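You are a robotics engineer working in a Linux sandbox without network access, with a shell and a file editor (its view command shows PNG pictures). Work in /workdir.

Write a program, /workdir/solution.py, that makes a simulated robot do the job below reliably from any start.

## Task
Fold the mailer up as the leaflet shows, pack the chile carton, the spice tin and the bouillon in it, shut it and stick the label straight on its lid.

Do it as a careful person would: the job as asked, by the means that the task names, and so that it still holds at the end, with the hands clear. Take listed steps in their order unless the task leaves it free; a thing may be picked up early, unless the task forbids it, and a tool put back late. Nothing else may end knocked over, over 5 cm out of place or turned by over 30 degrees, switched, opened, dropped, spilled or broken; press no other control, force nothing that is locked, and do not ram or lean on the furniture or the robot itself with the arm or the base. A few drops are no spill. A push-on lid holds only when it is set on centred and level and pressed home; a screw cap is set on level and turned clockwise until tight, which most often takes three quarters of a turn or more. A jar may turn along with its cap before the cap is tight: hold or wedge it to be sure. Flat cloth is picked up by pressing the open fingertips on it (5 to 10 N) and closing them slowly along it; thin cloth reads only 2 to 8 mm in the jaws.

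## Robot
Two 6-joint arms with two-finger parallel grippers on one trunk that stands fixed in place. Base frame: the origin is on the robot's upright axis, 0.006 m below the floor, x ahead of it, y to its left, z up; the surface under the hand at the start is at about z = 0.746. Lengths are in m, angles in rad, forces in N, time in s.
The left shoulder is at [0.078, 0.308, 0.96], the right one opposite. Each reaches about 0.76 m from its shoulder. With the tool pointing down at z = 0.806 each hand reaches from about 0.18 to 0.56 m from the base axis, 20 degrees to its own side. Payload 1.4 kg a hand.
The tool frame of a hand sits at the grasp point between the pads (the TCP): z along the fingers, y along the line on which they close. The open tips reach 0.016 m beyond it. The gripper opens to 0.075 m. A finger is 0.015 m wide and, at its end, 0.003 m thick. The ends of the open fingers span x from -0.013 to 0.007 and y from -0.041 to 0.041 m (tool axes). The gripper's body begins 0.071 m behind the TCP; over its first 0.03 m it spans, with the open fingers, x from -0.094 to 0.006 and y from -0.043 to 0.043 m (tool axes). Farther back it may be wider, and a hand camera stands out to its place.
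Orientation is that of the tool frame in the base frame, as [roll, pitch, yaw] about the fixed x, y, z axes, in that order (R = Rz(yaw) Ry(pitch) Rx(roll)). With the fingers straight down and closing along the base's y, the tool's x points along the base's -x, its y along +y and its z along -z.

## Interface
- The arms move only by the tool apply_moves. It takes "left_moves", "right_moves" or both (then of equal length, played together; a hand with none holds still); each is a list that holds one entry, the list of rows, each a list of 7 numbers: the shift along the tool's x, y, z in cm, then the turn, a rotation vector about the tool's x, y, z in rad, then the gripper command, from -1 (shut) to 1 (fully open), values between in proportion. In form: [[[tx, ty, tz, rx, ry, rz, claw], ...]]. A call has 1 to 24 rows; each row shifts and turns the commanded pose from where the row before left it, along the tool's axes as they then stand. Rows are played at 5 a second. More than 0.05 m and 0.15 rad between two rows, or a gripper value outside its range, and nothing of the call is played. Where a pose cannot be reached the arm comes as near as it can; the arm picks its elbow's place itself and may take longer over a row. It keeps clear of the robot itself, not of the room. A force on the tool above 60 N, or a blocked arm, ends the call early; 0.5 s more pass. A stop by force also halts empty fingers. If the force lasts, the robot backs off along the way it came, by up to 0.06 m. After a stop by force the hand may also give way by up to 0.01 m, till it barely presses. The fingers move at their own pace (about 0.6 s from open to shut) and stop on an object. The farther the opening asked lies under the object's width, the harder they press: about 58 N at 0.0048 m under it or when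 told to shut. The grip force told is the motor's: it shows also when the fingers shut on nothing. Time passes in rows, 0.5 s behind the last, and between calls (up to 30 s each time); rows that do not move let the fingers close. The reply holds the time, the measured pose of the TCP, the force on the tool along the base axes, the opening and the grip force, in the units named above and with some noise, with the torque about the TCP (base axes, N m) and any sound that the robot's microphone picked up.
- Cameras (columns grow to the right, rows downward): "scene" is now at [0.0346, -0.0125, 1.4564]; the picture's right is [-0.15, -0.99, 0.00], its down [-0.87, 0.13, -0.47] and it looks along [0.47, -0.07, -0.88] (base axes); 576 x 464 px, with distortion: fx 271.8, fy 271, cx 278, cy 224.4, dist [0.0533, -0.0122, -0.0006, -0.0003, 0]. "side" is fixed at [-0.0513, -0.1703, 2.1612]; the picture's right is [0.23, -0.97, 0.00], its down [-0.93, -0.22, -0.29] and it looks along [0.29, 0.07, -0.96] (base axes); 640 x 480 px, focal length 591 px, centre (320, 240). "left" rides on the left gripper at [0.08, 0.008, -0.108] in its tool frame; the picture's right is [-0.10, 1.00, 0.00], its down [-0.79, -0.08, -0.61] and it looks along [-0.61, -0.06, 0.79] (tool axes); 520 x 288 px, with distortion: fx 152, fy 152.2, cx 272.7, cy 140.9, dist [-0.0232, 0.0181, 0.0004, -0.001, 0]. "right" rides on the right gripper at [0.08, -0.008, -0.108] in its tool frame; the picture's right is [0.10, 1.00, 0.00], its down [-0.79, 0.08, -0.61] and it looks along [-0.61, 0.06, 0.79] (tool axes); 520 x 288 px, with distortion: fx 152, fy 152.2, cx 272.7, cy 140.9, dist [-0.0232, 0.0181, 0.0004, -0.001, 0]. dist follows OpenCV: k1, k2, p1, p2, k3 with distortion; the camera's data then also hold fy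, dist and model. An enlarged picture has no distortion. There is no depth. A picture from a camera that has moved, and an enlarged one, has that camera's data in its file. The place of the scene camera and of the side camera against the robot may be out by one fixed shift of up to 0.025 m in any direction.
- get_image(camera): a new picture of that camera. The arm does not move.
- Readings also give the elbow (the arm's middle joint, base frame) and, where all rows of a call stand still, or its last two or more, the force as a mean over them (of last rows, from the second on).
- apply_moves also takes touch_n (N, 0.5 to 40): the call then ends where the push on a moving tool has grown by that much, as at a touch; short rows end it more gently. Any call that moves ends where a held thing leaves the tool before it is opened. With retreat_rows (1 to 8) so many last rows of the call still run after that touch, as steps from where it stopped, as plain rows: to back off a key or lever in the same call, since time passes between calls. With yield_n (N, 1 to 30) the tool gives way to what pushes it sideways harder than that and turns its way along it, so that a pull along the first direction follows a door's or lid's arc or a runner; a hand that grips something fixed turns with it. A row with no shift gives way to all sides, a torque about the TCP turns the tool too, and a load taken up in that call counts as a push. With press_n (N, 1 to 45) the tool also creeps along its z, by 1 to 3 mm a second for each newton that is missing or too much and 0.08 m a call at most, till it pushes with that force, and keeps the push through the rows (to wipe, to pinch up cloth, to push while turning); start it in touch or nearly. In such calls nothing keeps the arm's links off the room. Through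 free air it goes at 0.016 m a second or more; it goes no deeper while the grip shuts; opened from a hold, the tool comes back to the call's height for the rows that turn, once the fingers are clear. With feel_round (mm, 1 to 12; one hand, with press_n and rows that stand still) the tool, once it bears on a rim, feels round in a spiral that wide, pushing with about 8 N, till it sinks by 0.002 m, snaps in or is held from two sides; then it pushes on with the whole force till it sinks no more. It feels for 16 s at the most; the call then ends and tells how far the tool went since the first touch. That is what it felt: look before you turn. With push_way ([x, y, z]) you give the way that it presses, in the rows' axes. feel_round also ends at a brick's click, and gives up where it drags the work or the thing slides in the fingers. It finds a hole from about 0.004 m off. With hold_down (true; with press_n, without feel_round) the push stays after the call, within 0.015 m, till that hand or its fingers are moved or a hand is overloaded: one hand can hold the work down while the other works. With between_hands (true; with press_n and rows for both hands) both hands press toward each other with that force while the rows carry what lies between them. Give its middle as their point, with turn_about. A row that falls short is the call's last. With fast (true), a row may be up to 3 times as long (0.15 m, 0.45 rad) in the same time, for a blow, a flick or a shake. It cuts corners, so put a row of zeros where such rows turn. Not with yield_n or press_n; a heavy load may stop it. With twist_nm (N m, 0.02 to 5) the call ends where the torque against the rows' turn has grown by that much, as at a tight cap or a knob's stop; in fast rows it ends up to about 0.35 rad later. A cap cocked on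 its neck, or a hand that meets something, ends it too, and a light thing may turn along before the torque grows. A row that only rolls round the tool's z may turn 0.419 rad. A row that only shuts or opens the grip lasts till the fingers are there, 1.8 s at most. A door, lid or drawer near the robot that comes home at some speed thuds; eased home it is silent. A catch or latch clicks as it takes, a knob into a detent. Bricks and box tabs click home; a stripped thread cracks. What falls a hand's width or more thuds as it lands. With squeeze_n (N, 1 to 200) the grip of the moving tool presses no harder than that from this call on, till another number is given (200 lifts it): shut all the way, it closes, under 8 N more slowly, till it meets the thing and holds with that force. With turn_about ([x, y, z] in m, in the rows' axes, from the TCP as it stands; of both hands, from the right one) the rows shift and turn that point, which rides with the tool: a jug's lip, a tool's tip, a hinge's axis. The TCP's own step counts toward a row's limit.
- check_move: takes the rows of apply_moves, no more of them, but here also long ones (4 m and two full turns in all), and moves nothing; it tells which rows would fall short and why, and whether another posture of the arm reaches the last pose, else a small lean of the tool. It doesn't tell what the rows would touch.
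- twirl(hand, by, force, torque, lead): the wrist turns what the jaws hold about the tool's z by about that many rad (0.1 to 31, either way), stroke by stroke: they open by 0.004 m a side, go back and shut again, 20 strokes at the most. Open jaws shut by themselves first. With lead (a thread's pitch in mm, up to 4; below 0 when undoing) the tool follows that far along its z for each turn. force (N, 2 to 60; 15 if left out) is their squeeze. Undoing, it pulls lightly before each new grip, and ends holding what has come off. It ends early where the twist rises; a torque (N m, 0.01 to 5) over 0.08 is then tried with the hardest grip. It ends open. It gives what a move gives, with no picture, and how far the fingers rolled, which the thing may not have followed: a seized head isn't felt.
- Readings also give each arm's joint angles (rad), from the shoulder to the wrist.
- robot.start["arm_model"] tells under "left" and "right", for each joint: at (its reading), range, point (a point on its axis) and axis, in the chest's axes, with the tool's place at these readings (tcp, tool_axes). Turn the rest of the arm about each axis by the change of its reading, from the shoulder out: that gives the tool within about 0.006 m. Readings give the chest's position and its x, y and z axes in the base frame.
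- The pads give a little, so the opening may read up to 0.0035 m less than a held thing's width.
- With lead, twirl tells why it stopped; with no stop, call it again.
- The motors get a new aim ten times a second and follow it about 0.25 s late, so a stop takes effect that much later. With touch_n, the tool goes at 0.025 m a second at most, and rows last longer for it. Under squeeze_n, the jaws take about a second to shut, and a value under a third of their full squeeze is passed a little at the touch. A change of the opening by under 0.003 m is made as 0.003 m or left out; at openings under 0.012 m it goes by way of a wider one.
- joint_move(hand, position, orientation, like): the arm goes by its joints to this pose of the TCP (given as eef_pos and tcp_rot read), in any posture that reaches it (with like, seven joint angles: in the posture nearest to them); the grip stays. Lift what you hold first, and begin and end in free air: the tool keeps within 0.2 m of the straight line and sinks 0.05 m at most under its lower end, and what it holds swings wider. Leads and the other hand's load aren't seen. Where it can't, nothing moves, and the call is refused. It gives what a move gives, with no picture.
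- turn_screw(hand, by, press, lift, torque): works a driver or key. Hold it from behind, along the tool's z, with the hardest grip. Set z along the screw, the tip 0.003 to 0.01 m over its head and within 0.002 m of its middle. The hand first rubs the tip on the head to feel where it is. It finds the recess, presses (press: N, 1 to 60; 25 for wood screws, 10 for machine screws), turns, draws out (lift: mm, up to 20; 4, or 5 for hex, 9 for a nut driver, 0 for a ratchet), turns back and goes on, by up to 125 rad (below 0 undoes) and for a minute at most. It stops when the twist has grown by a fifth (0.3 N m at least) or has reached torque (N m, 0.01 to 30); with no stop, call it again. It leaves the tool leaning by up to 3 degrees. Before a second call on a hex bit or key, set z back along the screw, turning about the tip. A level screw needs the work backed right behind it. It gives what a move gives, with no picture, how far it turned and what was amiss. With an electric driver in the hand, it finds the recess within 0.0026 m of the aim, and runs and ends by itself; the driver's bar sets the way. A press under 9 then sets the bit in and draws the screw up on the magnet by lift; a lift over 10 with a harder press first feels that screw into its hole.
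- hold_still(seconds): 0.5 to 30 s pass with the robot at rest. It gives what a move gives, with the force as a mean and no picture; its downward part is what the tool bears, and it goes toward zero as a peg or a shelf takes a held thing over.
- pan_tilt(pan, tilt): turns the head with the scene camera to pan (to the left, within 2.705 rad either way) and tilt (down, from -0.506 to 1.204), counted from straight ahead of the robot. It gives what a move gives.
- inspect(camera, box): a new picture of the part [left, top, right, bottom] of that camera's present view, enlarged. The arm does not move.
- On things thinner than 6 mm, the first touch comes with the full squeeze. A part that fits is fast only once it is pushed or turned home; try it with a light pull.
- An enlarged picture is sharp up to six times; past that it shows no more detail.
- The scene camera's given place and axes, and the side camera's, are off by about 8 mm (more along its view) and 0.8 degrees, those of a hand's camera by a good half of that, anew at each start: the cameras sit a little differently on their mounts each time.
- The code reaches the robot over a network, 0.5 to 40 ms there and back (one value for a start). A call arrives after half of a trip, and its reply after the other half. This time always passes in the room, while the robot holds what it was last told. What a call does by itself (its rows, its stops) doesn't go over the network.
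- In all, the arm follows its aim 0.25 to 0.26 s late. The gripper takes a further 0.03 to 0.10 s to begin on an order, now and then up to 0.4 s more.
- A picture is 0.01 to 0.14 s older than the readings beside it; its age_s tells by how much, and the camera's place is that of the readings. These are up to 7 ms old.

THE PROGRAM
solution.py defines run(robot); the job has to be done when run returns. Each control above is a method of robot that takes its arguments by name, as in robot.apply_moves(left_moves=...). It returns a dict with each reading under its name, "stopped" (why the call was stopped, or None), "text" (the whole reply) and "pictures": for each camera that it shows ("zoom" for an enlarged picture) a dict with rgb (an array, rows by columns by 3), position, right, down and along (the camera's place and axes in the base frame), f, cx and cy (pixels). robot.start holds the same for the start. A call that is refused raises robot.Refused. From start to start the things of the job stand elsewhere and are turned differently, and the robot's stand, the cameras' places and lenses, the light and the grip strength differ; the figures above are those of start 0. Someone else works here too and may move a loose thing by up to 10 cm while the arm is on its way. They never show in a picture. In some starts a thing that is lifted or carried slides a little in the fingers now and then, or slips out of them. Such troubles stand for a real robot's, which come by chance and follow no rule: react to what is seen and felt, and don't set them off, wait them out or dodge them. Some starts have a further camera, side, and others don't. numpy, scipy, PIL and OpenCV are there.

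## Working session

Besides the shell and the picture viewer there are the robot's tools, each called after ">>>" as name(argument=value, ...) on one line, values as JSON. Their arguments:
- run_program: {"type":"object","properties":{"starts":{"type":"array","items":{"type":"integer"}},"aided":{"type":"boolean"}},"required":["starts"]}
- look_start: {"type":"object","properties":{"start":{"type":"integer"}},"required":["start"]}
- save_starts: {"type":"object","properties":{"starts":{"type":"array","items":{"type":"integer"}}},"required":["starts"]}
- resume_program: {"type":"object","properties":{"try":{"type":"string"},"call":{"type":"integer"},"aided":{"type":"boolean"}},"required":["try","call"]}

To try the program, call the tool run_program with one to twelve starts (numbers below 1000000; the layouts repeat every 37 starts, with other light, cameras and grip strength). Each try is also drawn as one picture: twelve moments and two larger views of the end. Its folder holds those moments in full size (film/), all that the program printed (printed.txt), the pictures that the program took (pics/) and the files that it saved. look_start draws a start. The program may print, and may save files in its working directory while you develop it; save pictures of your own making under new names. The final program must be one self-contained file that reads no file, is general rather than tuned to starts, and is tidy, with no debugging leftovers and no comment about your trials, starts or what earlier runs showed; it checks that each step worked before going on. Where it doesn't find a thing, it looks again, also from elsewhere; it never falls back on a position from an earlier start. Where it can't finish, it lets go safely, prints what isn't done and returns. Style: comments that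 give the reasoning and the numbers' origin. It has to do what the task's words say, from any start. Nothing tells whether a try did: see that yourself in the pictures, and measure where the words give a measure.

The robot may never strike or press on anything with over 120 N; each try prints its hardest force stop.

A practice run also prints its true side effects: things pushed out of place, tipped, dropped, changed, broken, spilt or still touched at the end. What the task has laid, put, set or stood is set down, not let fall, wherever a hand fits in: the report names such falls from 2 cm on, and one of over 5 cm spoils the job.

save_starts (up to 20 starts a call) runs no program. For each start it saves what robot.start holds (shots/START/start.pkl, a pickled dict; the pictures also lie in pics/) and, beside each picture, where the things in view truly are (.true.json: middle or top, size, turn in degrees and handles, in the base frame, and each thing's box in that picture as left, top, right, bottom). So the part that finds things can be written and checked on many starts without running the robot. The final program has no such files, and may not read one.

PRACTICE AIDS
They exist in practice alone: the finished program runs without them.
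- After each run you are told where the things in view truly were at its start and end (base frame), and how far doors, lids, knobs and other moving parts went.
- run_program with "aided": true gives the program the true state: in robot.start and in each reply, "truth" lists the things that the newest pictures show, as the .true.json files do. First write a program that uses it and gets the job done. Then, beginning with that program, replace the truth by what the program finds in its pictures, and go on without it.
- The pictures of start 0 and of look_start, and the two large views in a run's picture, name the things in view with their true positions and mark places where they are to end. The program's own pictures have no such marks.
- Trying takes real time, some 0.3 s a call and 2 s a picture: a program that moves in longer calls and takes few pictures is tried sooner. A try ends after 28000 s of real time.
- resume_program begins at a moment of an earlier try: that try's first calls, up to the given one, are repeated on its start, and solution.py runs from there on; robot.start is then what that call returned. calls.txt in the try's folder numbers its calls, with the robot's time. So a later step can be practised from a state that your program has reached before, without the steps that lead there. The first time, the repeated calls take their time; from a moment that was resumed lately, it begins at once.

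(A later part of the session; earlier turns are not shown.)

```bash
cd /workdir && wc -l src/*.py dev.py
```

```text
   130 src/10_kin.py
   230 src/15_arm.py
   139 src/20_see.py
   126 src/25_blank.py
    91 src/30_mailer.py
   158 src/35_plan.py
   172 src/40_eyes.py
   145 src/45_move.py
   168 src/47_job.py
    77 src/48_slide.py
   159 src/49_packs.py
    61 src/49_place.py
   372 src/50_fold.py
   145 src/60_lid.py
    88 src/65_label.py
   135 dev.py
  2396 total
```

```bash
cd /workdir && cat src/10_kin.py src/15_arm.py
```

```text
from functools import lru_cache
from itertools import product

import cv2
import numpy as np
from scipy.optimize import least_squares
from scipy.spatial.transform import Rotation

SIDES = ("left", "right")
EX, EY, EZ = np.eye(3)
NO_MOVE = np.eye(4)
MM = 0.001
DEG = np.pi / 180


class Trouble(Exception):
    """A step has failed and could not be put right."""


# ---------------------------------------------------------------- geometry

def unit(v):
    v = np.asarray(v, float)
    return v / np.linalg.norm(v)


def turn(axis, angle):
    """Rotation matrix about a unit axis."""
    return cv2.Rodrigues(np.multiply(axis, float(angle)))[0]


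def frame(rot=None, pos=(0, 0, 0)):
    out = NO_MOVE.copy()
    if rot is not None:
        out[:3, :3] = rot
    out[:3, 3] = pos
    return out


def inverse(pose):
    return frame(pose[:3, :3].T, -pose[:3, :3].T @ pose[:3, 3])


def carry(pose, points):
    """Points given in the frame `pose`, expressed in its parent frame."""
    return np.asarray(points, float) @ pose[:3, :3].T + pose[:3, 3]


def rotvec(rot):
    return cv2.Rodrigues(np.ascontiguousarray(rot))[0].ravel()


def small_pose(v):
    """Pose from a shift (first three numbers) and a rotation vector."""
    return frame(cv2.Rodrigues(np.array(v[3:6], float))[0], v[:3])


def blend(a, b, t):
    spin = Rotation.from_matrix(a[:3, :3].T @ b[:3, :3]).as_rotvec()
    return frame(a[:3, :3] @ Rotation.from_rotvec(t * spin).as_matrix(), (1 - t) * a[:3, 3] + t * b[:3, 3])


def shifted(pose, shift):
    return frame(pose[:3, :3], pose[:3, 3] + shift)


def polar(radius, degrees):
    return radius * np.cos(degrees * DEG), radius * np.sin(degrees * DEG)


def wrap(angle, period=2 * np.pi):
    return (angle + period / 2) % period - period / 2


# -------------------------------------------------------------- kinematics

class Chain:
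    """One arm's six joints, built from robot.start["arm_model"]."""

    USED = [0, 1, 3, 4, 5, 6]       # the model's third joint is a dummy
    # In this posture the upper arm is upright and the rest points straight ahead.
    HOME = np.array([0, 0, np.pi / 2, 0, np.pi / 2, 0])

    def __init__(self, model, chest):
        self.limits = np.array(model["range"])[self.USED]
        self.zero = np.array(model["at"])[self.USED]
        self.points = np.array(model["point"])[self.USED] + chest
        self.axes = np.array([unit(model["axis"][i]) for i in self.USED])
        tool = Rotation.from_matrix(np.array(model["tool_axes"]).T).as_matrix()
        self.tool = frame(tool, np.array(model["tcp"]) + chest)
        self.tool, self.points, self.axes = self.links(self.HOME)
        self.zero = self.HOME
        self.wrist = carry(inverse(self.tool), [self.points[4, 0], *self.points[5, 1:]])

    def links(self, q):
        """Tool pose, and a point and the axis of each joint."""
        rot, pos, points, axes = np.eye(3), np.zeros(3), [], []
        for point, axis, angle in zip(self.points, self.axes, q - self.zero):
            points.append(rot @ point + pos)
            axes.append(rot @ axis)
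            rot = rot @ turn(axis, angle)
            pos = points[-1] - rot @ point
        return frame(rot, pos) @ self.tool, np.array(points), np.array(axes)

    def pose(self, q):
        return self.links(q)[0]

    def solve(self, pose):
        """Elbow-up joint angles for a pose, and the least margin (rad) to a limit; below 0 is out of reach."""
        base, shoulder, elbow, pitch, yaw = self.points[:5]
        wrist = carry(pose, self.wrist)
        heading = np.arctan2(wrist[1] - base[1], wrist[0] - base[0])
        rot = turn(EZ, -heading) @ pose[:3, :3]
        dip, swing = np.arctan2(-rot[2, 2], rot[0, 2]), np.arcsin(np.clip(rot[1, 2], -1, 1))
        rest = turn(EZ, -swing) @ turn(EY, -dip) @ rot @ self.tool[:3, :3].T
        roll = np.arctan2(rest[2, 1], rest[1, 1])
        short = yaw[0] - pitch[0]
        out = np.hypot(*(wrist - base)[:2]) - (shoulder[0] - base[0]) - short * np.cos(dip)
        up = wrist[2] - shoulder[2] + short * np.sin(dip)
        upper, fore, span = elbow[2] - shoulder[2], np.linalg.norm(pitch - elbow), np.hypot(out, up)
        cosine = (span ** 2 - upper ** 2 - fore ** 2) / (2 * upper * fore)
        bend = np.arccos(np.clip(cosine, -1, 1))
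        lean = np.arctan2(out, up) - np.arctan2(fore * np.sin(bend), upper + fore * np.cos(bend))
        crook = bend + np.arctan2(pitch[2] - elbow[2], pitch[0] - elbow[0])
        q = np.array([heading * self.axes[0, 2], lean, crook, dip - lean - crook + np.pi / 2,
                      np.pi / 2 + swing * self.axes[4, 2], roll * self.axes[5, 0]])
        margin = min(np.min(q - self.limits[:, 0]), np.min(self.limits[:, 1] - q), 4 * (0.97 - cosine))
        return q, margin


# Every hand pose below is that of the middle of the fingers' end, in the tool's axes.
TIP = frame(pos=(1 * MM, 0, 16 * MM))

# A moving joint trails its command by about this much (rad), which is its friction over its stiffness.
FRICTION_LAG = np.array([4, 21, 12, 11, 13, 11]) * MM
STIFFNESS = np.array([80, 80, 80, 10, 10, 10])       # N m a rad, from the force readings when pressing on the table

# Expected size of each error of an arm: a shift and a turn of each of its six links (a joint's zero is the
# turn about its axis), joint zeros, play, sag per N m of gravity, and the shift and turn of the camera's mount.
ERROR_SIZES = np.concatenate([np.tile([0.0015] * 3 + [0.008] * 3, 6), [0.015, 0.015, 0.02, 0.04, 0.04, 0.04],
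                              [0.003] * 6, [1e-6, 0.0015, 0.0015, 0.008, 0.008, 1e-6], [0.004] * 3 + [0.008] * 3])
MOUNT_ERROR = slice(54, 60)


class Arm:
    """What is known of one arm: its errors, its last reading and the command it holds."""

    def __init__(self, side, start):
        self.side = side
        self.sign = 1 if side == "right" else -1        # its side along the mailer's x
        self.chain = Chain(start["arm_model"][side], np.array(start["chest position"]))
        self.set_errors(np.zeros(len(ERROR_SIZES)))
        self.lag = FRICTION_LAG.copy()
        self.way = np.zeros(6)      # which way each joint was last driven, -1 to 1
        self.trim = np.zeros(6)     # what the readings asked to be added to the command
        self.push = np.zeros(3)     # the force (N) that the fingertips are to exert
        self.claw = 1.0
        self.holding = False
        self.mount = None           # its camera's told pose in the hand's frame
        self.read(start)
        self.adopt()

    def read(self, reply):
        rot = Rotation.from_euler("xyz", reply[self.side + "_tcp_rot"]).as_matrix()
        self.told = frame(rot, reply[self.side + "_eef_pos"])
        self.q = self.chain.solve(self.told)[0]
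        self.width = reply[self.side + "_grip_width"]
        self.force = np.array(reply.get(self.side + "_mean force", reply[self.side + "_force"]))

    def adopt(self):
        """Take the measured pose as the commanded one, as the robot does after a stop."""
        self.command, self.aim, self.goal = self.told, self.q, self.pose
        self.way, self.trim, self.push = np.zeros(6), np.zeros(6), np.zeros(3)

    def set_errors(self, errors):
        self.errors = errors
        self.offsets = errors[36:42] + np.sum(errors[:36].reshape(6, 6)[:, 3:] * self.chain.axes, axis=1)
        self.bends = [frame(pos=point) @ small_pose(v) @ frame(pos=-point)
                      for point, v in zip(self.chain.points, errors[:36].reshape(6, 6))]

    def weight_torques(self, q):
        """Gravity's torque at each joint, from rough link masses (kg); the calibration scales it."""
        tool, points, axes = self.chain.links(q)
        places = np.array([points[0], (points[1] + points[2]) / 2, (points[2] + points[3]) / 2, points[4],
                           carry(tool, self.chain.wrist), carry(tool, [-0.04, 0, -0.08])])
        masses = np.triu(np.tile([0, 1.4, 1.0, 0.45, 0.35, 0.7], (6, 1)))
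        levers = masses @ places - masses.sum(1)[:, None] * points
        return 9.81 * (axes[:, 1] * levers[:, 0] - axes[:, 0] * levers[:, 1])

    def true_pose(self, q, way=0, torques=None):
        """Where the fingertips truly are at these joint readings."""
        zeros, play, sag = self.errors[36:54].reshape(3, 6)
        angles = q + zeros + play * way + sag * (self.weight_torques(q) if torques is None else torques)
        pose = np.eye(4)
        for bend, point, axis, angle in zip(self.bends, self.chain.points, self.chain.axes, angles - self.chain.zero):
            rot = turn(axis, angle)
            pose = pose @ bend @ frame(rot, point - rot @ point)
        return pose @ self.chain.tool @ TIP

    @property
    def pose(self):
        return self.true_pose(self.q, self.way)

    def angles_for(self, pose, way=0):
        """The joint readings at which the fingertips are truly at this pose, and their margin to the limits."""
        nominal = pose @ inverse(TIP)
        for _ in range(3):
            q = self.chain.solve(nominal)[0]
            nominal = pose @ inverse(self.true_pose(q, way)) @ self.chain.pose(q)
        return self.chain.solve(nominal)

    def roughly(self, pose):
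        """As angles_for, but quicker and to a degree or so: for planning."""
        q, margin = self.chain.solve(pose @ inverse(TIP))
        return q - self.offsets, margin

    def lead_for(self, q, push):
        """How far each joint's command has to lead for the fingertips to exert a force."""
        tool, points, axes = self.chain.links(q)
        return np.cross(axes, (tool @ TIP)[:3, 3] - points) @ push / STIFFNESS

    def row_to(self, q):
        """The row that brings the joints to q: each is led by its friction lag the way it is going."""
        self.way = np.clip(self.way + (q - self.aim) / 0.002, -1, 1)
        self.aim = q
        lead = self.lag * self.way + self.trim + self.lead_for(q, self.push)
        pose = self.chain.pose(np.clip(q + lead, *(self.chain.limits + (0.02, -0.02)).T))
        step, self.command = inverse(self.command) @ pose, pose
        spin = Rotation.from_matrix(step[:3, :3]).as_rotvec()
        return [*map(float, 100 * step[:3, 3]), *map(float, spin), float(self.claw)]


def halves(row):
    """Two rows that together make this one."""
    shift, spin = np.array(row[:3]) / 2, np.array(row[3:6]) / 2
    later = Rotation.from_rotvec(-spin).apply(shift)
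    return [[*map(float, part), *map(float, spin), row[6]] for part in (shift, later)]


def pointing(along, edge):
    """Tool axes with the fingers pointing along one direction and their straight edge (camera side) toward another."""
    z = unit(along)
    x = unit(edge - z * (z @ edge))
    return np.column_stack([x, np.cross(z, x), z])


def leaning(arm, out, back=0, spin=0):
    """Tool axes (in the mailer's) of a hand that leans to its own side and back toward the robot, in degrees.
    Its camera is on the robot's side; a spin of 90 brings that to the hand's own side."""
    return (turn(EY, arm.sign * out * DEG) @ turn(EX, back * DEG) @ turn(EZ, arm.sign * spin * DEG)
            @ pointing(-EZ, -EY))


def claw_for(opening):
    return float(np.clip(opening / 0.0375 - 1, -1, 1))


class Step:
    """A pose for the fingertips, the force (N) and the opening (m) they are to have there, and the fewest rows to it."""

    def __init__(self, pose, push=None, opening=None, rows=1, folds=None):
        self.pose, self.push, self.opening, self.rows, self.folds = pose, push, opening, rows, folds

    def held(self, seconds):
        return [self, Step(self.pose, self.push, rows=round(5 * seconds), folds=self.folds)]


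class Hands:
    """Moves both arms along paths of true fingertip poses."""

    def __init__(self, robot):
        self.robot = robot
        self.arms = {side: Arm(side, robot.start) for side in SIDES}
        self.left, self.right = self.arms["left"], self.arms["right"]
        self.clicks = 0

    def play(self, rows, **options):
        try:
            reply = self.robot.apply_moves(**{arm.side + "_moves": [r] for arm, r in rows.items()}, **options)
        except self.robot.Refused as refusal:
            reply = self.robot.hold_still(seconds=0.5) | {"stopped": str(refusal)}
        self.clicks += reply["text"].count("click")
        for arm in self.arms.values():
            arm.read(reply)
        short = [arm for arm in rows if arm.side + " hand out of reach" in reply["text"]]
        for arm in self.arms.values() if reply["stopped"] else short:
            self.restate(arm)
        return reply["stopped"] or ("out of reach" if short else None)

    def restate(self, arm):
        """After a stop or a row that fell short the robot's commanded pose is unknown: give it outright."""
        angles = Rotation.from_matrix(arm.told[:3, :3]).as_euler("xyz")
        arm.adopt()
        try:
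            arm.read(self.robot.joint_move(hand=arm.side, position=arm.told[:3, 3].tolist(), orientation=angles.tolist()))
        except self.robot.Refused:
            pass

    def move(self, paths, pace=0.025, by_joints=False, rest=2, **options):
        """Take each arm through its steps (equally many for each), at up to `pace` m a row; tell why it stopped."""
        paths = {arm: [s if isinstance(s, Step) else Step(s) for s in (path if isinstance(path, list) else [path])]
                 for arm, path in paths.items()}
        rows = {arm: [] for arm in paths}
        for steps in zip(*paths.values()):
            legs = [(arm, step, arm.angles_for(step.pose, arm.way)[0]) for arm, step in zip(paths, steps)]
            count = 1
            for arm, step, angles in legs:
                # A row may turn 0.15 rad; 0.1 leaves room for the friction leads changing sides.
                gap = inverse(arm.goal) @ step.pose
                spin = max(np.linalg.norm(rotvec(gap[:3, :3])), *np.abs(angles - arm.aim))
                count = max(count, step.rows, np.linalg.norm(gap[:3, 3]) / pace, spin / 0.1)
            count = int(np.ceil(count))
            for arm, step, angles in legs:
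                aim, push, claw = arm.aim, arm.push, arm.claw
                if np.allclose(step.pose, arm.goal):
                    angles = aim
                for t in np.arange(1, count + 1) / count:
                    if step.push is not None:
                        arm.push = push + t * (step.push - push)
                    if step.opening is not None:
                        arm.claw = claw + t * (claw_for(step.opening) - claw)
                    if by_joints or angles is aim:
                        rows[arm].append(arm.row_to(aim + t * (angles - aim)))
                    else:
                        rows[arm].append(arm.row_to(arm.angles_for(blend(arm.goal, step.pose, t), arm.way)[0]))
                arm.goal = step.pose
        for arm in rows:
            rows[arm] += [[0.0] * 6 + [float(arm.claw)]] * rest
        return self.play_all(rows, **options)

    def play_all(self, rows, **options):
        """Play any number of rows, halving those that are too long for one."""
        steps, todo = [], list(zip(*rows.values()))
        while todo:
            step = todo.pop(0)
            if all(np.linalg.norm(row[:3]) < 4.9 and np.linalg.norm(row[3:6]) < 0.148 for row in step):
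                steps.append(step)
            else:
                todo[:0] = zip(*map(halves, step))
        for first in range(0, len(steps), 24):
            stopped = self.play(dict(zip(rows, map(list, zip(*steps[first:first + 24])))), **options)
            if stopped:
                return stopped
        return None

    def settle(self, *arms, within=0.8 * MM, tries=3):
        """In free air: correct the command by the readings until the fingertips are where they should be."""
        for _ in range(tries):
            off = [arm for arm in arms if np.linalg.norm(arm.pose[:3, 3] - arm.goal[:3, 3]) > within]
            if not off:
                return
            for arm in off:
                error = arm.aim - arm.q
                moves = np.abs(error) > 0.0012
                onward = moves & (error * arm.way > 0)
                arm.trim = np.clip(np.where(onward, arm.trim + error, np.where(moves, 0, arm.trim)), -0.03, 0.03)
                arm.way = np.where(moves & ~onward, np.sign(error), arm.way)
            self.play_all({arm: [arm.row_to(arm.aim), arm.row_to(arm.aim)] for arm in off})
```

```bash
cd /workdir && cat src/20_see.py src/25_blank.py src/30_mailer.py
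```

```text
# ------------------------------------------------------------------ pictures

# Hue and its spread (degrees) and the usual saturation of the coloured things.
COLOURS = {"mailer": (184, 34, 0.53), "chile carton": (4, 22, 0.62), "spice tin": (108, 34, 0.4), "bouillon": (46, 18, 0.75)}


class View:
    """A picture with its camera. `pose` may be replaced by a better one than the camera told."""

    def __init__(self, picture, white=None):
        # The brightest tenth of a picture is the pale table top: scaling that to 1 takes out exposure and colour cast.
        colours = picture["rgb"][::3, ::3].reshape(-1, 3).astype(float)
        self.white = np.median(colours[colours.sum(1) >= np.percentile(colours.sum(1), 90)], axis=0) if white is None else white
        self.rgb = (picture["rgb"] / (self.white + 1)).astype(np.float32)
        axes = np.column_stack([picture[key] for key in ("right", "down", "along")])
        self.told = frame(Rotation.from_matrix(axes).as_matrix(), picture["position"])
        self.pose = self.told
        self.focal = np.array([picture["f"], picture.get("fy", picture["f"])])
        self.centre = np.array([picture["cx"], picture["cy"]]) - 0.5     # pixel centres lie at halves
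        self.dist = np.array(picture.get("dist", np.zeros(5)), float)
        self.size = np.array(self.rgb.shape[1::-1])
        self.open = np.ones(self.rgb.shape[:2], np.float32)      # 0 where something is in the way

    def project(self, points, pose=None):
        """Pixels of points; those behind or far beside the camera fall outside the picture."""
        local = carry(inverse(self.pose if pose is None else pose), points)
        depth = np.maximum(local[..., 2], 0.45 * np.hypot(local[..., 0], local[..., 1]) + 1e-9)
        x, y = local[..., 0] / depth, local[..., 1] / depth
        k1, k2, p1, p2, k3 = self.dist
        r2 = x * x + y * y
        gain = 1 + r2 * (k1 + r2 * (k2 + r2 * k3))
        bent = [x * gain + 2 * p1 * x * y + p2 * (r2 + 2 * x * x), y * gain + p1 * (r2 + 2 * y * y) + 2 * p2 * x * y]
        return np.stack(bent, -1) * self.focal + self.centre

    def ray(self, pixel):
        """A pixel's direction in the camera's axes, scaled to a depth of one."""
        flat = ((pixel - self.centre) / self.focal).reshape(1, 1, 2)
        return np.append(cv2.undistortPoints(flat, np.eye(3), self.dist), 1)

    def pixel_size(self, pose):
        return np.linalg.norm(self.pose[:3, 3] - pose[:3, 3]) / self.focal[0]

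    def shows(self, pixels, border=1):
        return np.all((pixels >= border) & (pixels <= self.size - 1 - border), axis=-1)

    def sample(self, pixels, image=None):
        """Bilinear values at a rows x columns x 2 array of pixels."""
        pixels = np.clip(pixels, -9, 9999).astype(np.float32)
        return cv2.remap(self.rgb if image is None else image, pixels[..., 0], pixels[..., 1], cv2.INTER_LINEAR)

    def coloured(self, name):
        """About how much of each pixel has a thing's colour."""
        hue, spread, usual = COLOURS[name]
        hues, saturation, light = cv2.split(cv2.cvtColor(cv2.GaussianBlur(self.rgb, None, 0.6), cv2.COLOR_RGB2HSV))
        saturation *= light / (light + 0.04)        # in the dark it is only noise
        return np.clip((saturation / usual - 0.24) / 0.34, 0, 1) * (np.abs(wrap(hues - hue, 360)) < spread)

    def shrunk(self, image, level):
        return cv2.resize(image, tuple(self.size // level), interpolation=cv2.INTER_AREA)

    def paint(self, shapes, level=1, pose=None):
        """A picture, so many times smaller, of convex shapes: each (points, value), the later over the earlier."""
        size = self.size // level * min(2 * level, 6)
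        pixels = (self.project(np.vstack([points for points, _ in shapes]), pose) + 0.5) * size / self.size - 0.5
        corners, first, image = np.int32(16 * pixels), 0, np.zeros(size[::-1], np.uint8)
        for points, value in shapes:
            cv2.fillConvexPoly(image, cv2.convexHull(corners[first:first + len(points)]), 255 * value, shift=4)
            first += len(points)
        return self.shrunk(image, level) * np.float32(1 / 255)


def soft(image, by=1):
    return cv2.GaussianBlur(image.astype(np.float32), None, by)


def filled(image, width):
    """A mask with its gaps (print, mostly) closed."""
    return cv2.morphologyEx(image, cv2.MORPH_CLOSE, cv2.getStructuringElement(cv2.MORPH_ELLIPSE, (width, width)))


def fit_picture(view, target, draw, steps, spreads, levels, start=None):
    """The changes with which draw(changes, level) is most like the target picture: Gauss-Newton, from coarse to fine.

    `steps` are changes that move an edge by about a pixel, `spreads` how large the changes are expected to be."""
    start = np.zeros(len(steps)) if start is None else start
    changes, firmness = start.copy(), 1 / np.square(spreads)
    for level in levels:
        weight, wanted = view.shrunk(view.open, level), view.shrunk(target * view.open, level)
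        nudges = np.diag(steps) * level
        slopes = np.array([soft(weight * (draw(changes + nudge, level) - draw(changes - nudge, level))).ravel()
                           / np.float32(2 * nudge.sum()) for nudge in nudges])
        normal = slopes @ slopes.T + np.diag(firmness)
        for _ in range(3):
            miss = soft(wanted - weight * draw(changes, level)).ravel()
            change = np.linalg.solve(normal + np.diag(0.3 / nudges.sum(0) ** 2), slopes @ miss - firmness * (changes - start))
            changes += np.clip(change, -2 * nudges.sum(0), 2 * nudges.sum(0))
    return changes


def likeness(view, target, drawn, level):
    """How much a drawn shape and the target have in common where the view is open, 0 to 1."""
    wanted, drawn = view.shrunk(target * view.open, level), drawn * view.shrunk(view.open, level)
    return np.minimum(wanted, drawn).sum() / (np.maximum(wanted, drawn).sum() + 1)


def on_table(x, y, yaw, z=0):
    return frame(turn(EZ, yaw), (x, y, z))


def place_of(pose):
    return np.array([*pose[:2, 3], np.arctan2(pose[1, 0], pose[0, 0])])


def best_place(view, marks, z, middle, spans, steps):
    """Try a thing at a grid of places (x, y, turn) on the table, then ever finer around the best few.

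    A mark is (points on the thing, a picture that is 1 where such points may lie). Gives the score, 0 to 1, and the pose."""
    def best_at(xs, ys, yaw):
        shifts = np.stack(np.meshgrid(xs, ys, z, indexing="ij"), -1).reshape(-1, 1, 3)
        shares = [view.sample(view.project(shifts + points @ turn(EZ, yaw).T), image).mean(1) for points, image in marks]
        scores = np.prod(shares, axis=0)
        return scores.max(), (*shifts[scores.argmax(), 0, :2], yaw)

    def best_for_each_turn(middle, spans, steps):
        xs, ys, yaws = (at + np.arange(-span, span + step / 2, step) for at, span, step in zip(middle, spans, steps))
        return [best_at(xs, ys, yaw) for yaw in yaws]

    places, steps = best_for_each_turn(middle, spans, steps), np.array(steps)
    for keep in (12, 2):
        places = [max(best_for_each_turn(place, steps, steps / 3)) for _, place in sorted(places)[-keep:]]
        steps = steps / 3
    score, place = max(places)
    return score, on_table(*place, z)


def grid_mm(xs, ys, zs=(0,)):
    return np.array([(x, y, z) for x in xs for y in ys for z in zs]) * MM


# ------------------------------------------------------------ the flat blank

# The mailer's frame: origin in the middle of its floor, x to the right, y toward the lid, z up. The card is 3 mm
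# thick. This is the right half of its outline (mm), measured in enlarged pictures.
CARD = 3 * MM
OUTLINE = np.array([
    (10.5, -129.4), (100, -129.4), (100, -127.4), (138, -124.8), (162.5, -111.8), (162.5, -73), (159, -70.5),
    (166, -68), (166, -63.7), (234.7, -60.5), (234.7, 60.5), (166, 63.7), (166, 68), (159, 70.5), (162.5, 73),
    (162.5, 111.8), (138, 124.8), (100, 127.4), (92, 129.5), (92, 133.7), (104, 136), (115.7, 143.2), (131, 161.3),
    (146, 187), (146, 234.4), (92, 253), (92, 259), (87, 259), (87, 296), (85.4, 304), (80.7, 310.7), (74, 315.3),
    (66, 316.9), (0, 316.9)]) * MM


def outline_points():
    """Points every 4 mm on the long edges of the blank's upper face, with their outward normals."""
    points, normals = [], []
    for a, b in zip(OUTLINE, OUTLINE[1:]):
        length = np.linalg.norm(b - a)
        if length < 11 * MM:
            continue
        dx, dy = (b - a) / length
        for x, y in a + np.outer(np.arange(4 * MM, length - 3 * MM, 4 * MM), (dx, dy)):
            if x > 0.23 and 0.018 < abs(y) < 0.052:     # the locking tabs stand out here
                continue
            points += [(x, y, CARD / 2), (-x, y, CARD / 2)]
            normals += [(dy, -dx, 0), (-dy, -dx, 0)]
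    return np.array(points), np.array(normals)


EDGE_POINTS, EDGE_NORMALS = outline_points()


def card_edges(view, points, normals, reach):
    """Seek the step from teal card to pale table across each outline point, within `reach` pixels.

    Gives which were found, their pixels and the search directions."""
    pixels = view.project(points)
    along = view.project(points + np.cross(normals, EZ) * MM) - pixels
    across = along[:, ::-1] * (-1, 1) / (np.linalg.norm(along, axis=1, keepdims=True) + 1e-12)
    across *= np.sign(np.sum((view.project(points + normals * MM) - pixels) * across, axis=1, keepdims=True))
    steps = np.arange(-reach - 3, reach + 3.1, 0.5)
    line = pixels[:, None] + steps[None, :, None] * across[:, None]
    red, green, _ = np.moveaxis(view.sample(line), -1, 0)
    teal = (green - red) / (green + red + 0.05)
    first = np.argmax(teal[:, :-12] - teal[:, 12:] + teal[:, 4:-8] - teal[:, 8:-4], axis=1)
    rows, last = np.arange(len(first)), first + 12
    # Green less red is linear in the light, so its half-way point is the edge however blurred the picture is.
    window = (green - red)[rows[:, None], first[:, None] + np.arange(13)]
    inside, outside = window[:, :2].mean(1, keepdims=True), window[:, -2:].mean(1, keepdims=True)
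    share = np.clip((window - outside) / (inside - outside + 1e-6), 0, 1)
    offset = steps[first] + (share.sum(1) - 0.5) / 2
    found = (view.shows(line[rows, first]) & view.shows(line[rows, last]) & (teal[rows, first] > 0.15)
             & (np.abs(teal[rows, last]) < 0.08) & (red[rows, last] > 1.5 * red[rows, first]))
    return found, pixels + offset[:, None] * across, across


def locate_camera(view, blank):
    """Move view.pose until the flat blank lies on its picture: roughly by its area, then finely by its outline.

    Gives the covariance of that pose (as for small_pose), or None if too little of the outline fits."""
    points, normals = carry(blank.pose, EDGE_POINTS), EDGE_NORMALS @ blank.pose[:3, :3].T
    guess, shapes = view.pose, [(carry(blank.pose, panel[3] + CARD / 2 * EZ), 1) for panel in PANELS.values()]
    pixel = np.repeat([view.pixel_size(blank.pose), 1 / view.focal[0]], 3)
    change = fit_picture(view, view.coloured("mailer"), lambda v, level: view.paint(shapes, level, guess @ small_pose(v)),
                         pixel, np.repeat([0.03, 0.06], 3), (24, 24, 12, 12, 6, 3))
    pull = np.array([8] * 3 + [3] * 3)       # a weak pull toward the guess, for views of a single edge
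    for reach in (8, 4, 3):
        found, pixels, across = card_edges(view, points, normals, reach)
        if found.sum() < 60:
            return None

        def misses(v):
            gaps = view.project(points[found], guess @ small_pose(v)) - pixels[found]
            return np.concatenate([np.sum(gaps * across[found], axis=1), pull * v])

        fit = least_squares(misses, change, loss="cauchy", f_scale=reach / 6, x_scale=0.01, max_nfev=25)
        change = fit.x
        view.pose = guess @ small_pose(change)
    if np.percentile(np.abs(fit.fun), 80) > 0.9:
        return None
    return np.linalg.inv(fit.jac.T @ fit.jac) * 0.6 ** 2      # neighbouring points err alike: count 0.6 px each


def finger_apex(views, near):
    """The pixel of the shut fingers' end: they are what stays dark in all of a hand's pictures."""
    left, top = int(near[0]) - 20, int(near[1]) - 14
    light = np.percentile([view.rgb[top:top + 34, left:left + 41, 1] for view in views], 80, axis=0)
    light = cv2.resize(light, None, fx=8, fy=8, interpolation=cv2.INTER_LINEAR)
    limit = (np.percentile(light[-40:], 10) + np.percentile(light[:40], 20)) / 2
    _, labels, stats, _ = cv2.connectedComponentsWithStats((light < limit).astype(np.uint8))
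    rows, columns = np.nonzero(labels == 1 + np.argmax(stats[1:, cv2.CC_STAT_AREA]))
    return np.array([left + (columns[rows < rows.min() + 16].mean() + 0.5) / 8, top + rows.min() / 8]) - 0.5


def fit_errors(shots, mailer, tips):
    """Find both arms' errors and the blank's pose from hand pictures of it.

    A shot is (arm, joint readings, ways, the camera's pose against the blank, its covariance);
    tips gives for each arm a point on the fingers and its ray in the camera."""
    arms = list(tips)
    slack = np.diag([0.0004] * 3 + [0.0025] * 3) ** 2       # what the error model leaves out
    weights = [np.linalg.cholesky(np.linalg.inv(shot[4] + slack)).T for shot in shots]
    torques = [shot[0].weight_torques(shot[1]) for shot in shots]

    def placed(x):
        return mailer @ small_pose([*(0.02 * x[-4:-1]), 0, 0, 0.05 * x[-1]])

    def misses(x):
        out = [x]
        for arm, errors in zip(arms, x[:-4].reshape(len(arms), -1) * ERROR_SIZES):
            arm.set_errors(errors)
            seen = carry(inverse(arm.mount @ small_pose(errors[MOUNT_ERROR])), tips[arm][0])
            out.append((seen - tips[arm][1] * seen[2])[:2] / 0.0003)
        blank = placed(x)
        for (arm, q, way, camera, _), weight, torque in zip(shots, weights, torques):
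            gap = inverse(blank @ camera) @ arm.true_pose(q, way, torque) @ arm.mount @ small_pose(arm.errors[MOUNT_ERROR])
            out.append(weight @ np.concatenate([gap[:3, 3], rotvec(gap[:3, :3])]))
        return np.concatenate(out)

    fit = least_squares(misses, np.zeros(len(arms) * len(ERROR_SIZES) + 4), method="lm", ftol=1e-4)
    left_over = np.linalg.norm(misses(fit.x)[-6 * len(shots):].reshape(-1, 6), axis=1)
    if left_over.max() > 7:     # far beyond chance: that picture was misread
        return fit_errors([shot for shot, miss in zip(shots, left_over) if miss < left_over.max()], mailer, tips)
    return placed(fit.x)


# ------------------------------------------------------- the mailer's panels

def oblong(x0, x1, y0, y1):
    return [(x0, y0), (x1, y0), (x1, y1), (x0, y1)]


def list_panels():
    """For each panel: its parent, a point on their crease, the way it lies from there, and its corners (flat, mm)."""
    panels = {
        "floor": (None, (0, 0), EX, oblong(-103.3, 103.3, -66.5, 66.5)),
        "front wall": ("floor", (0, -66.5), -EY, oblong(-100, 100, -129.4, -66.5)),
        "back wall": ("floor", (0, 66.5), EY, oblong(-100, 100, 66.5, 129.5)),
        "lid": ("back wall", (0, 129.5), EY, oblong(-92, 92, 129.5, 259)),
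        "tuck flap": ("lid", (0, 259), EY, [(-87, 259), (87, 259), (87, 299), (80.7, 310.7), (69, 316.9),
                                            (-69, 316.9), (-80.7, 310.7), (-87, 299)])}
    ear = np.array([(100, 70.5), (162.5, 70.5), (162.5, 111.8), (138, 124.8), (100, 127.4)])
    wing = [(92, 133.7), (104, 136), (115.7, 143.2), (131, 161.3), (146, 187), (146, 234.4), (92, 253)]
    for side, sign in (("left ", -1), ("right ", 1)):
        for name, parent, crease, corners in (
                ("front ear", "front wall", 100, ear * (1, -1)), ("back ear", "back wall", 100, ear),
                ("outer wall", "floor", 103.3, oblong(103.3, 166.3, -68, 68)),
                ("wall top", side + "outer wall", 166.3, oblong(166.3, 173.2, -63.7, 63.7)),
                ("inner wall", side + "wall top", 173.2, [(173.2, -63.4), (234.7, -60.5), (234.7, 60.5), (173.2, 63.4)]),
                ("lid wing", "lid", 92, wing)):
            panels[side + name] = (parent, (sign * crease, 0), sign * EX, np.multiply(corners, (sign, 1)))
    return {name: (parent, np.append(crease, 0) * MM, np.cross(way, EZ), np.pad(corners, ((0, 0), (0, 1))) * MM)
            for name, (parent, crease, way, corners) in panels.items()}


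PANELS = list_panels()
LEVERS = {"back wall": 0.25, "lid": 0.19}     # how far the card reaches from a crease, where that is much over 0.07 m


def panel_skin(name):
    """A panel's two faces, and its narrow sides: each with its outward normal and whether it is a crease."""
    corners = PANELS[name][3]
    creases = [panel[1:3] for other, panel in PANELS.items() if name in (other, panel[0]) and other != "floor"]
    sides = []
    for a, b in zip(corners, np.roll(corners, -1, axis=0)):
        normal = np.cross(b - a, EZ)
        creased = any(np.abs(np.cross([a, b] - point, axis)).max() < MM for point, axis in creases)
        sides.append((np.array([end + up * CARD * EZ for end in (a, b) for up in (-0.5, 0.5)]),
                      normal * np.sign(normal @ (a - corners.mean(0))), creased))
    return (corners - CARD / 2 * EZ, corners + CARD / 2 * EZ), sides


SKINS = {name: panel_skin(name) for name in PANELS}


@lru_cache(maxsize=512)
def folded_frames(angles):
    frames = {None: NO_MOVE}
    for angle, (name, (parent, crease, axis, _)) in zip(angles, PANELS.items()):
        rot = turn(axis, angle * DEG)
        frames[name] = frames[parent] @ frame(rot, crease - rot @ crease)
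    return frames


class Mailer:
    """Where the mailer is and how far each crease is folded (degrees)."""

    def __init__(self, pose, angles=None):
        self.pose = pose
        self.angles = dict.fromkeys(PANELS, 0.0) | (angles or {})

    def folded(self, folds=None):
        """For each panel, the pose that takes its flat coordinates to the mailer's, with some creases set otherwise."""
        return folded_frames(tuple((self.angles | (folds or {})).values()))

    def corners(self):
        return np.vstack([carry(self.pose @ self.folded()[name], panel[3]) for name, panel in PANELS.items()])

    def looks(self, eye):
        """The shapes that show from a point, from far to near. The card is teal (1) but for its cut edges (0)."""
        frames, layers = self.folded(), []
        for name, (faces, sides) in SKINS.items():
            pose = self.pose @ frames[name]
            seen_from = (eye - pose[:3, 3]) @ pose[:3, :3]
            shapes = [(side, int(creased)) for side, normal, creased in sides if normal @ (seen_from - side[0]) > 0]
            shapes.append((faces[int(seen_from[2] > 0)], 1))
            layers.append((carry(pose, faces[0].mean(0))[2], [(carry(pose, points), value) for points, value in shapes]))
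        return [shape for _, shapes in sorted(layers, key=lambda layer: layer[0]) for shape in shapes]

    def hand(self, at, rot, part=(0, 0, 0)):
        """The hand's pose with a part of it (mm from the middle of the tips) at a point (mm, the mailer's axes)."""
        return self.pose @ frame(rot, np.multiply(at, MM)) @ frame(pos=np.multiply(part, -MM))

    def way(self, vector):
        return self.pose[:3, :3] @ np.asarray(vector, float)
```

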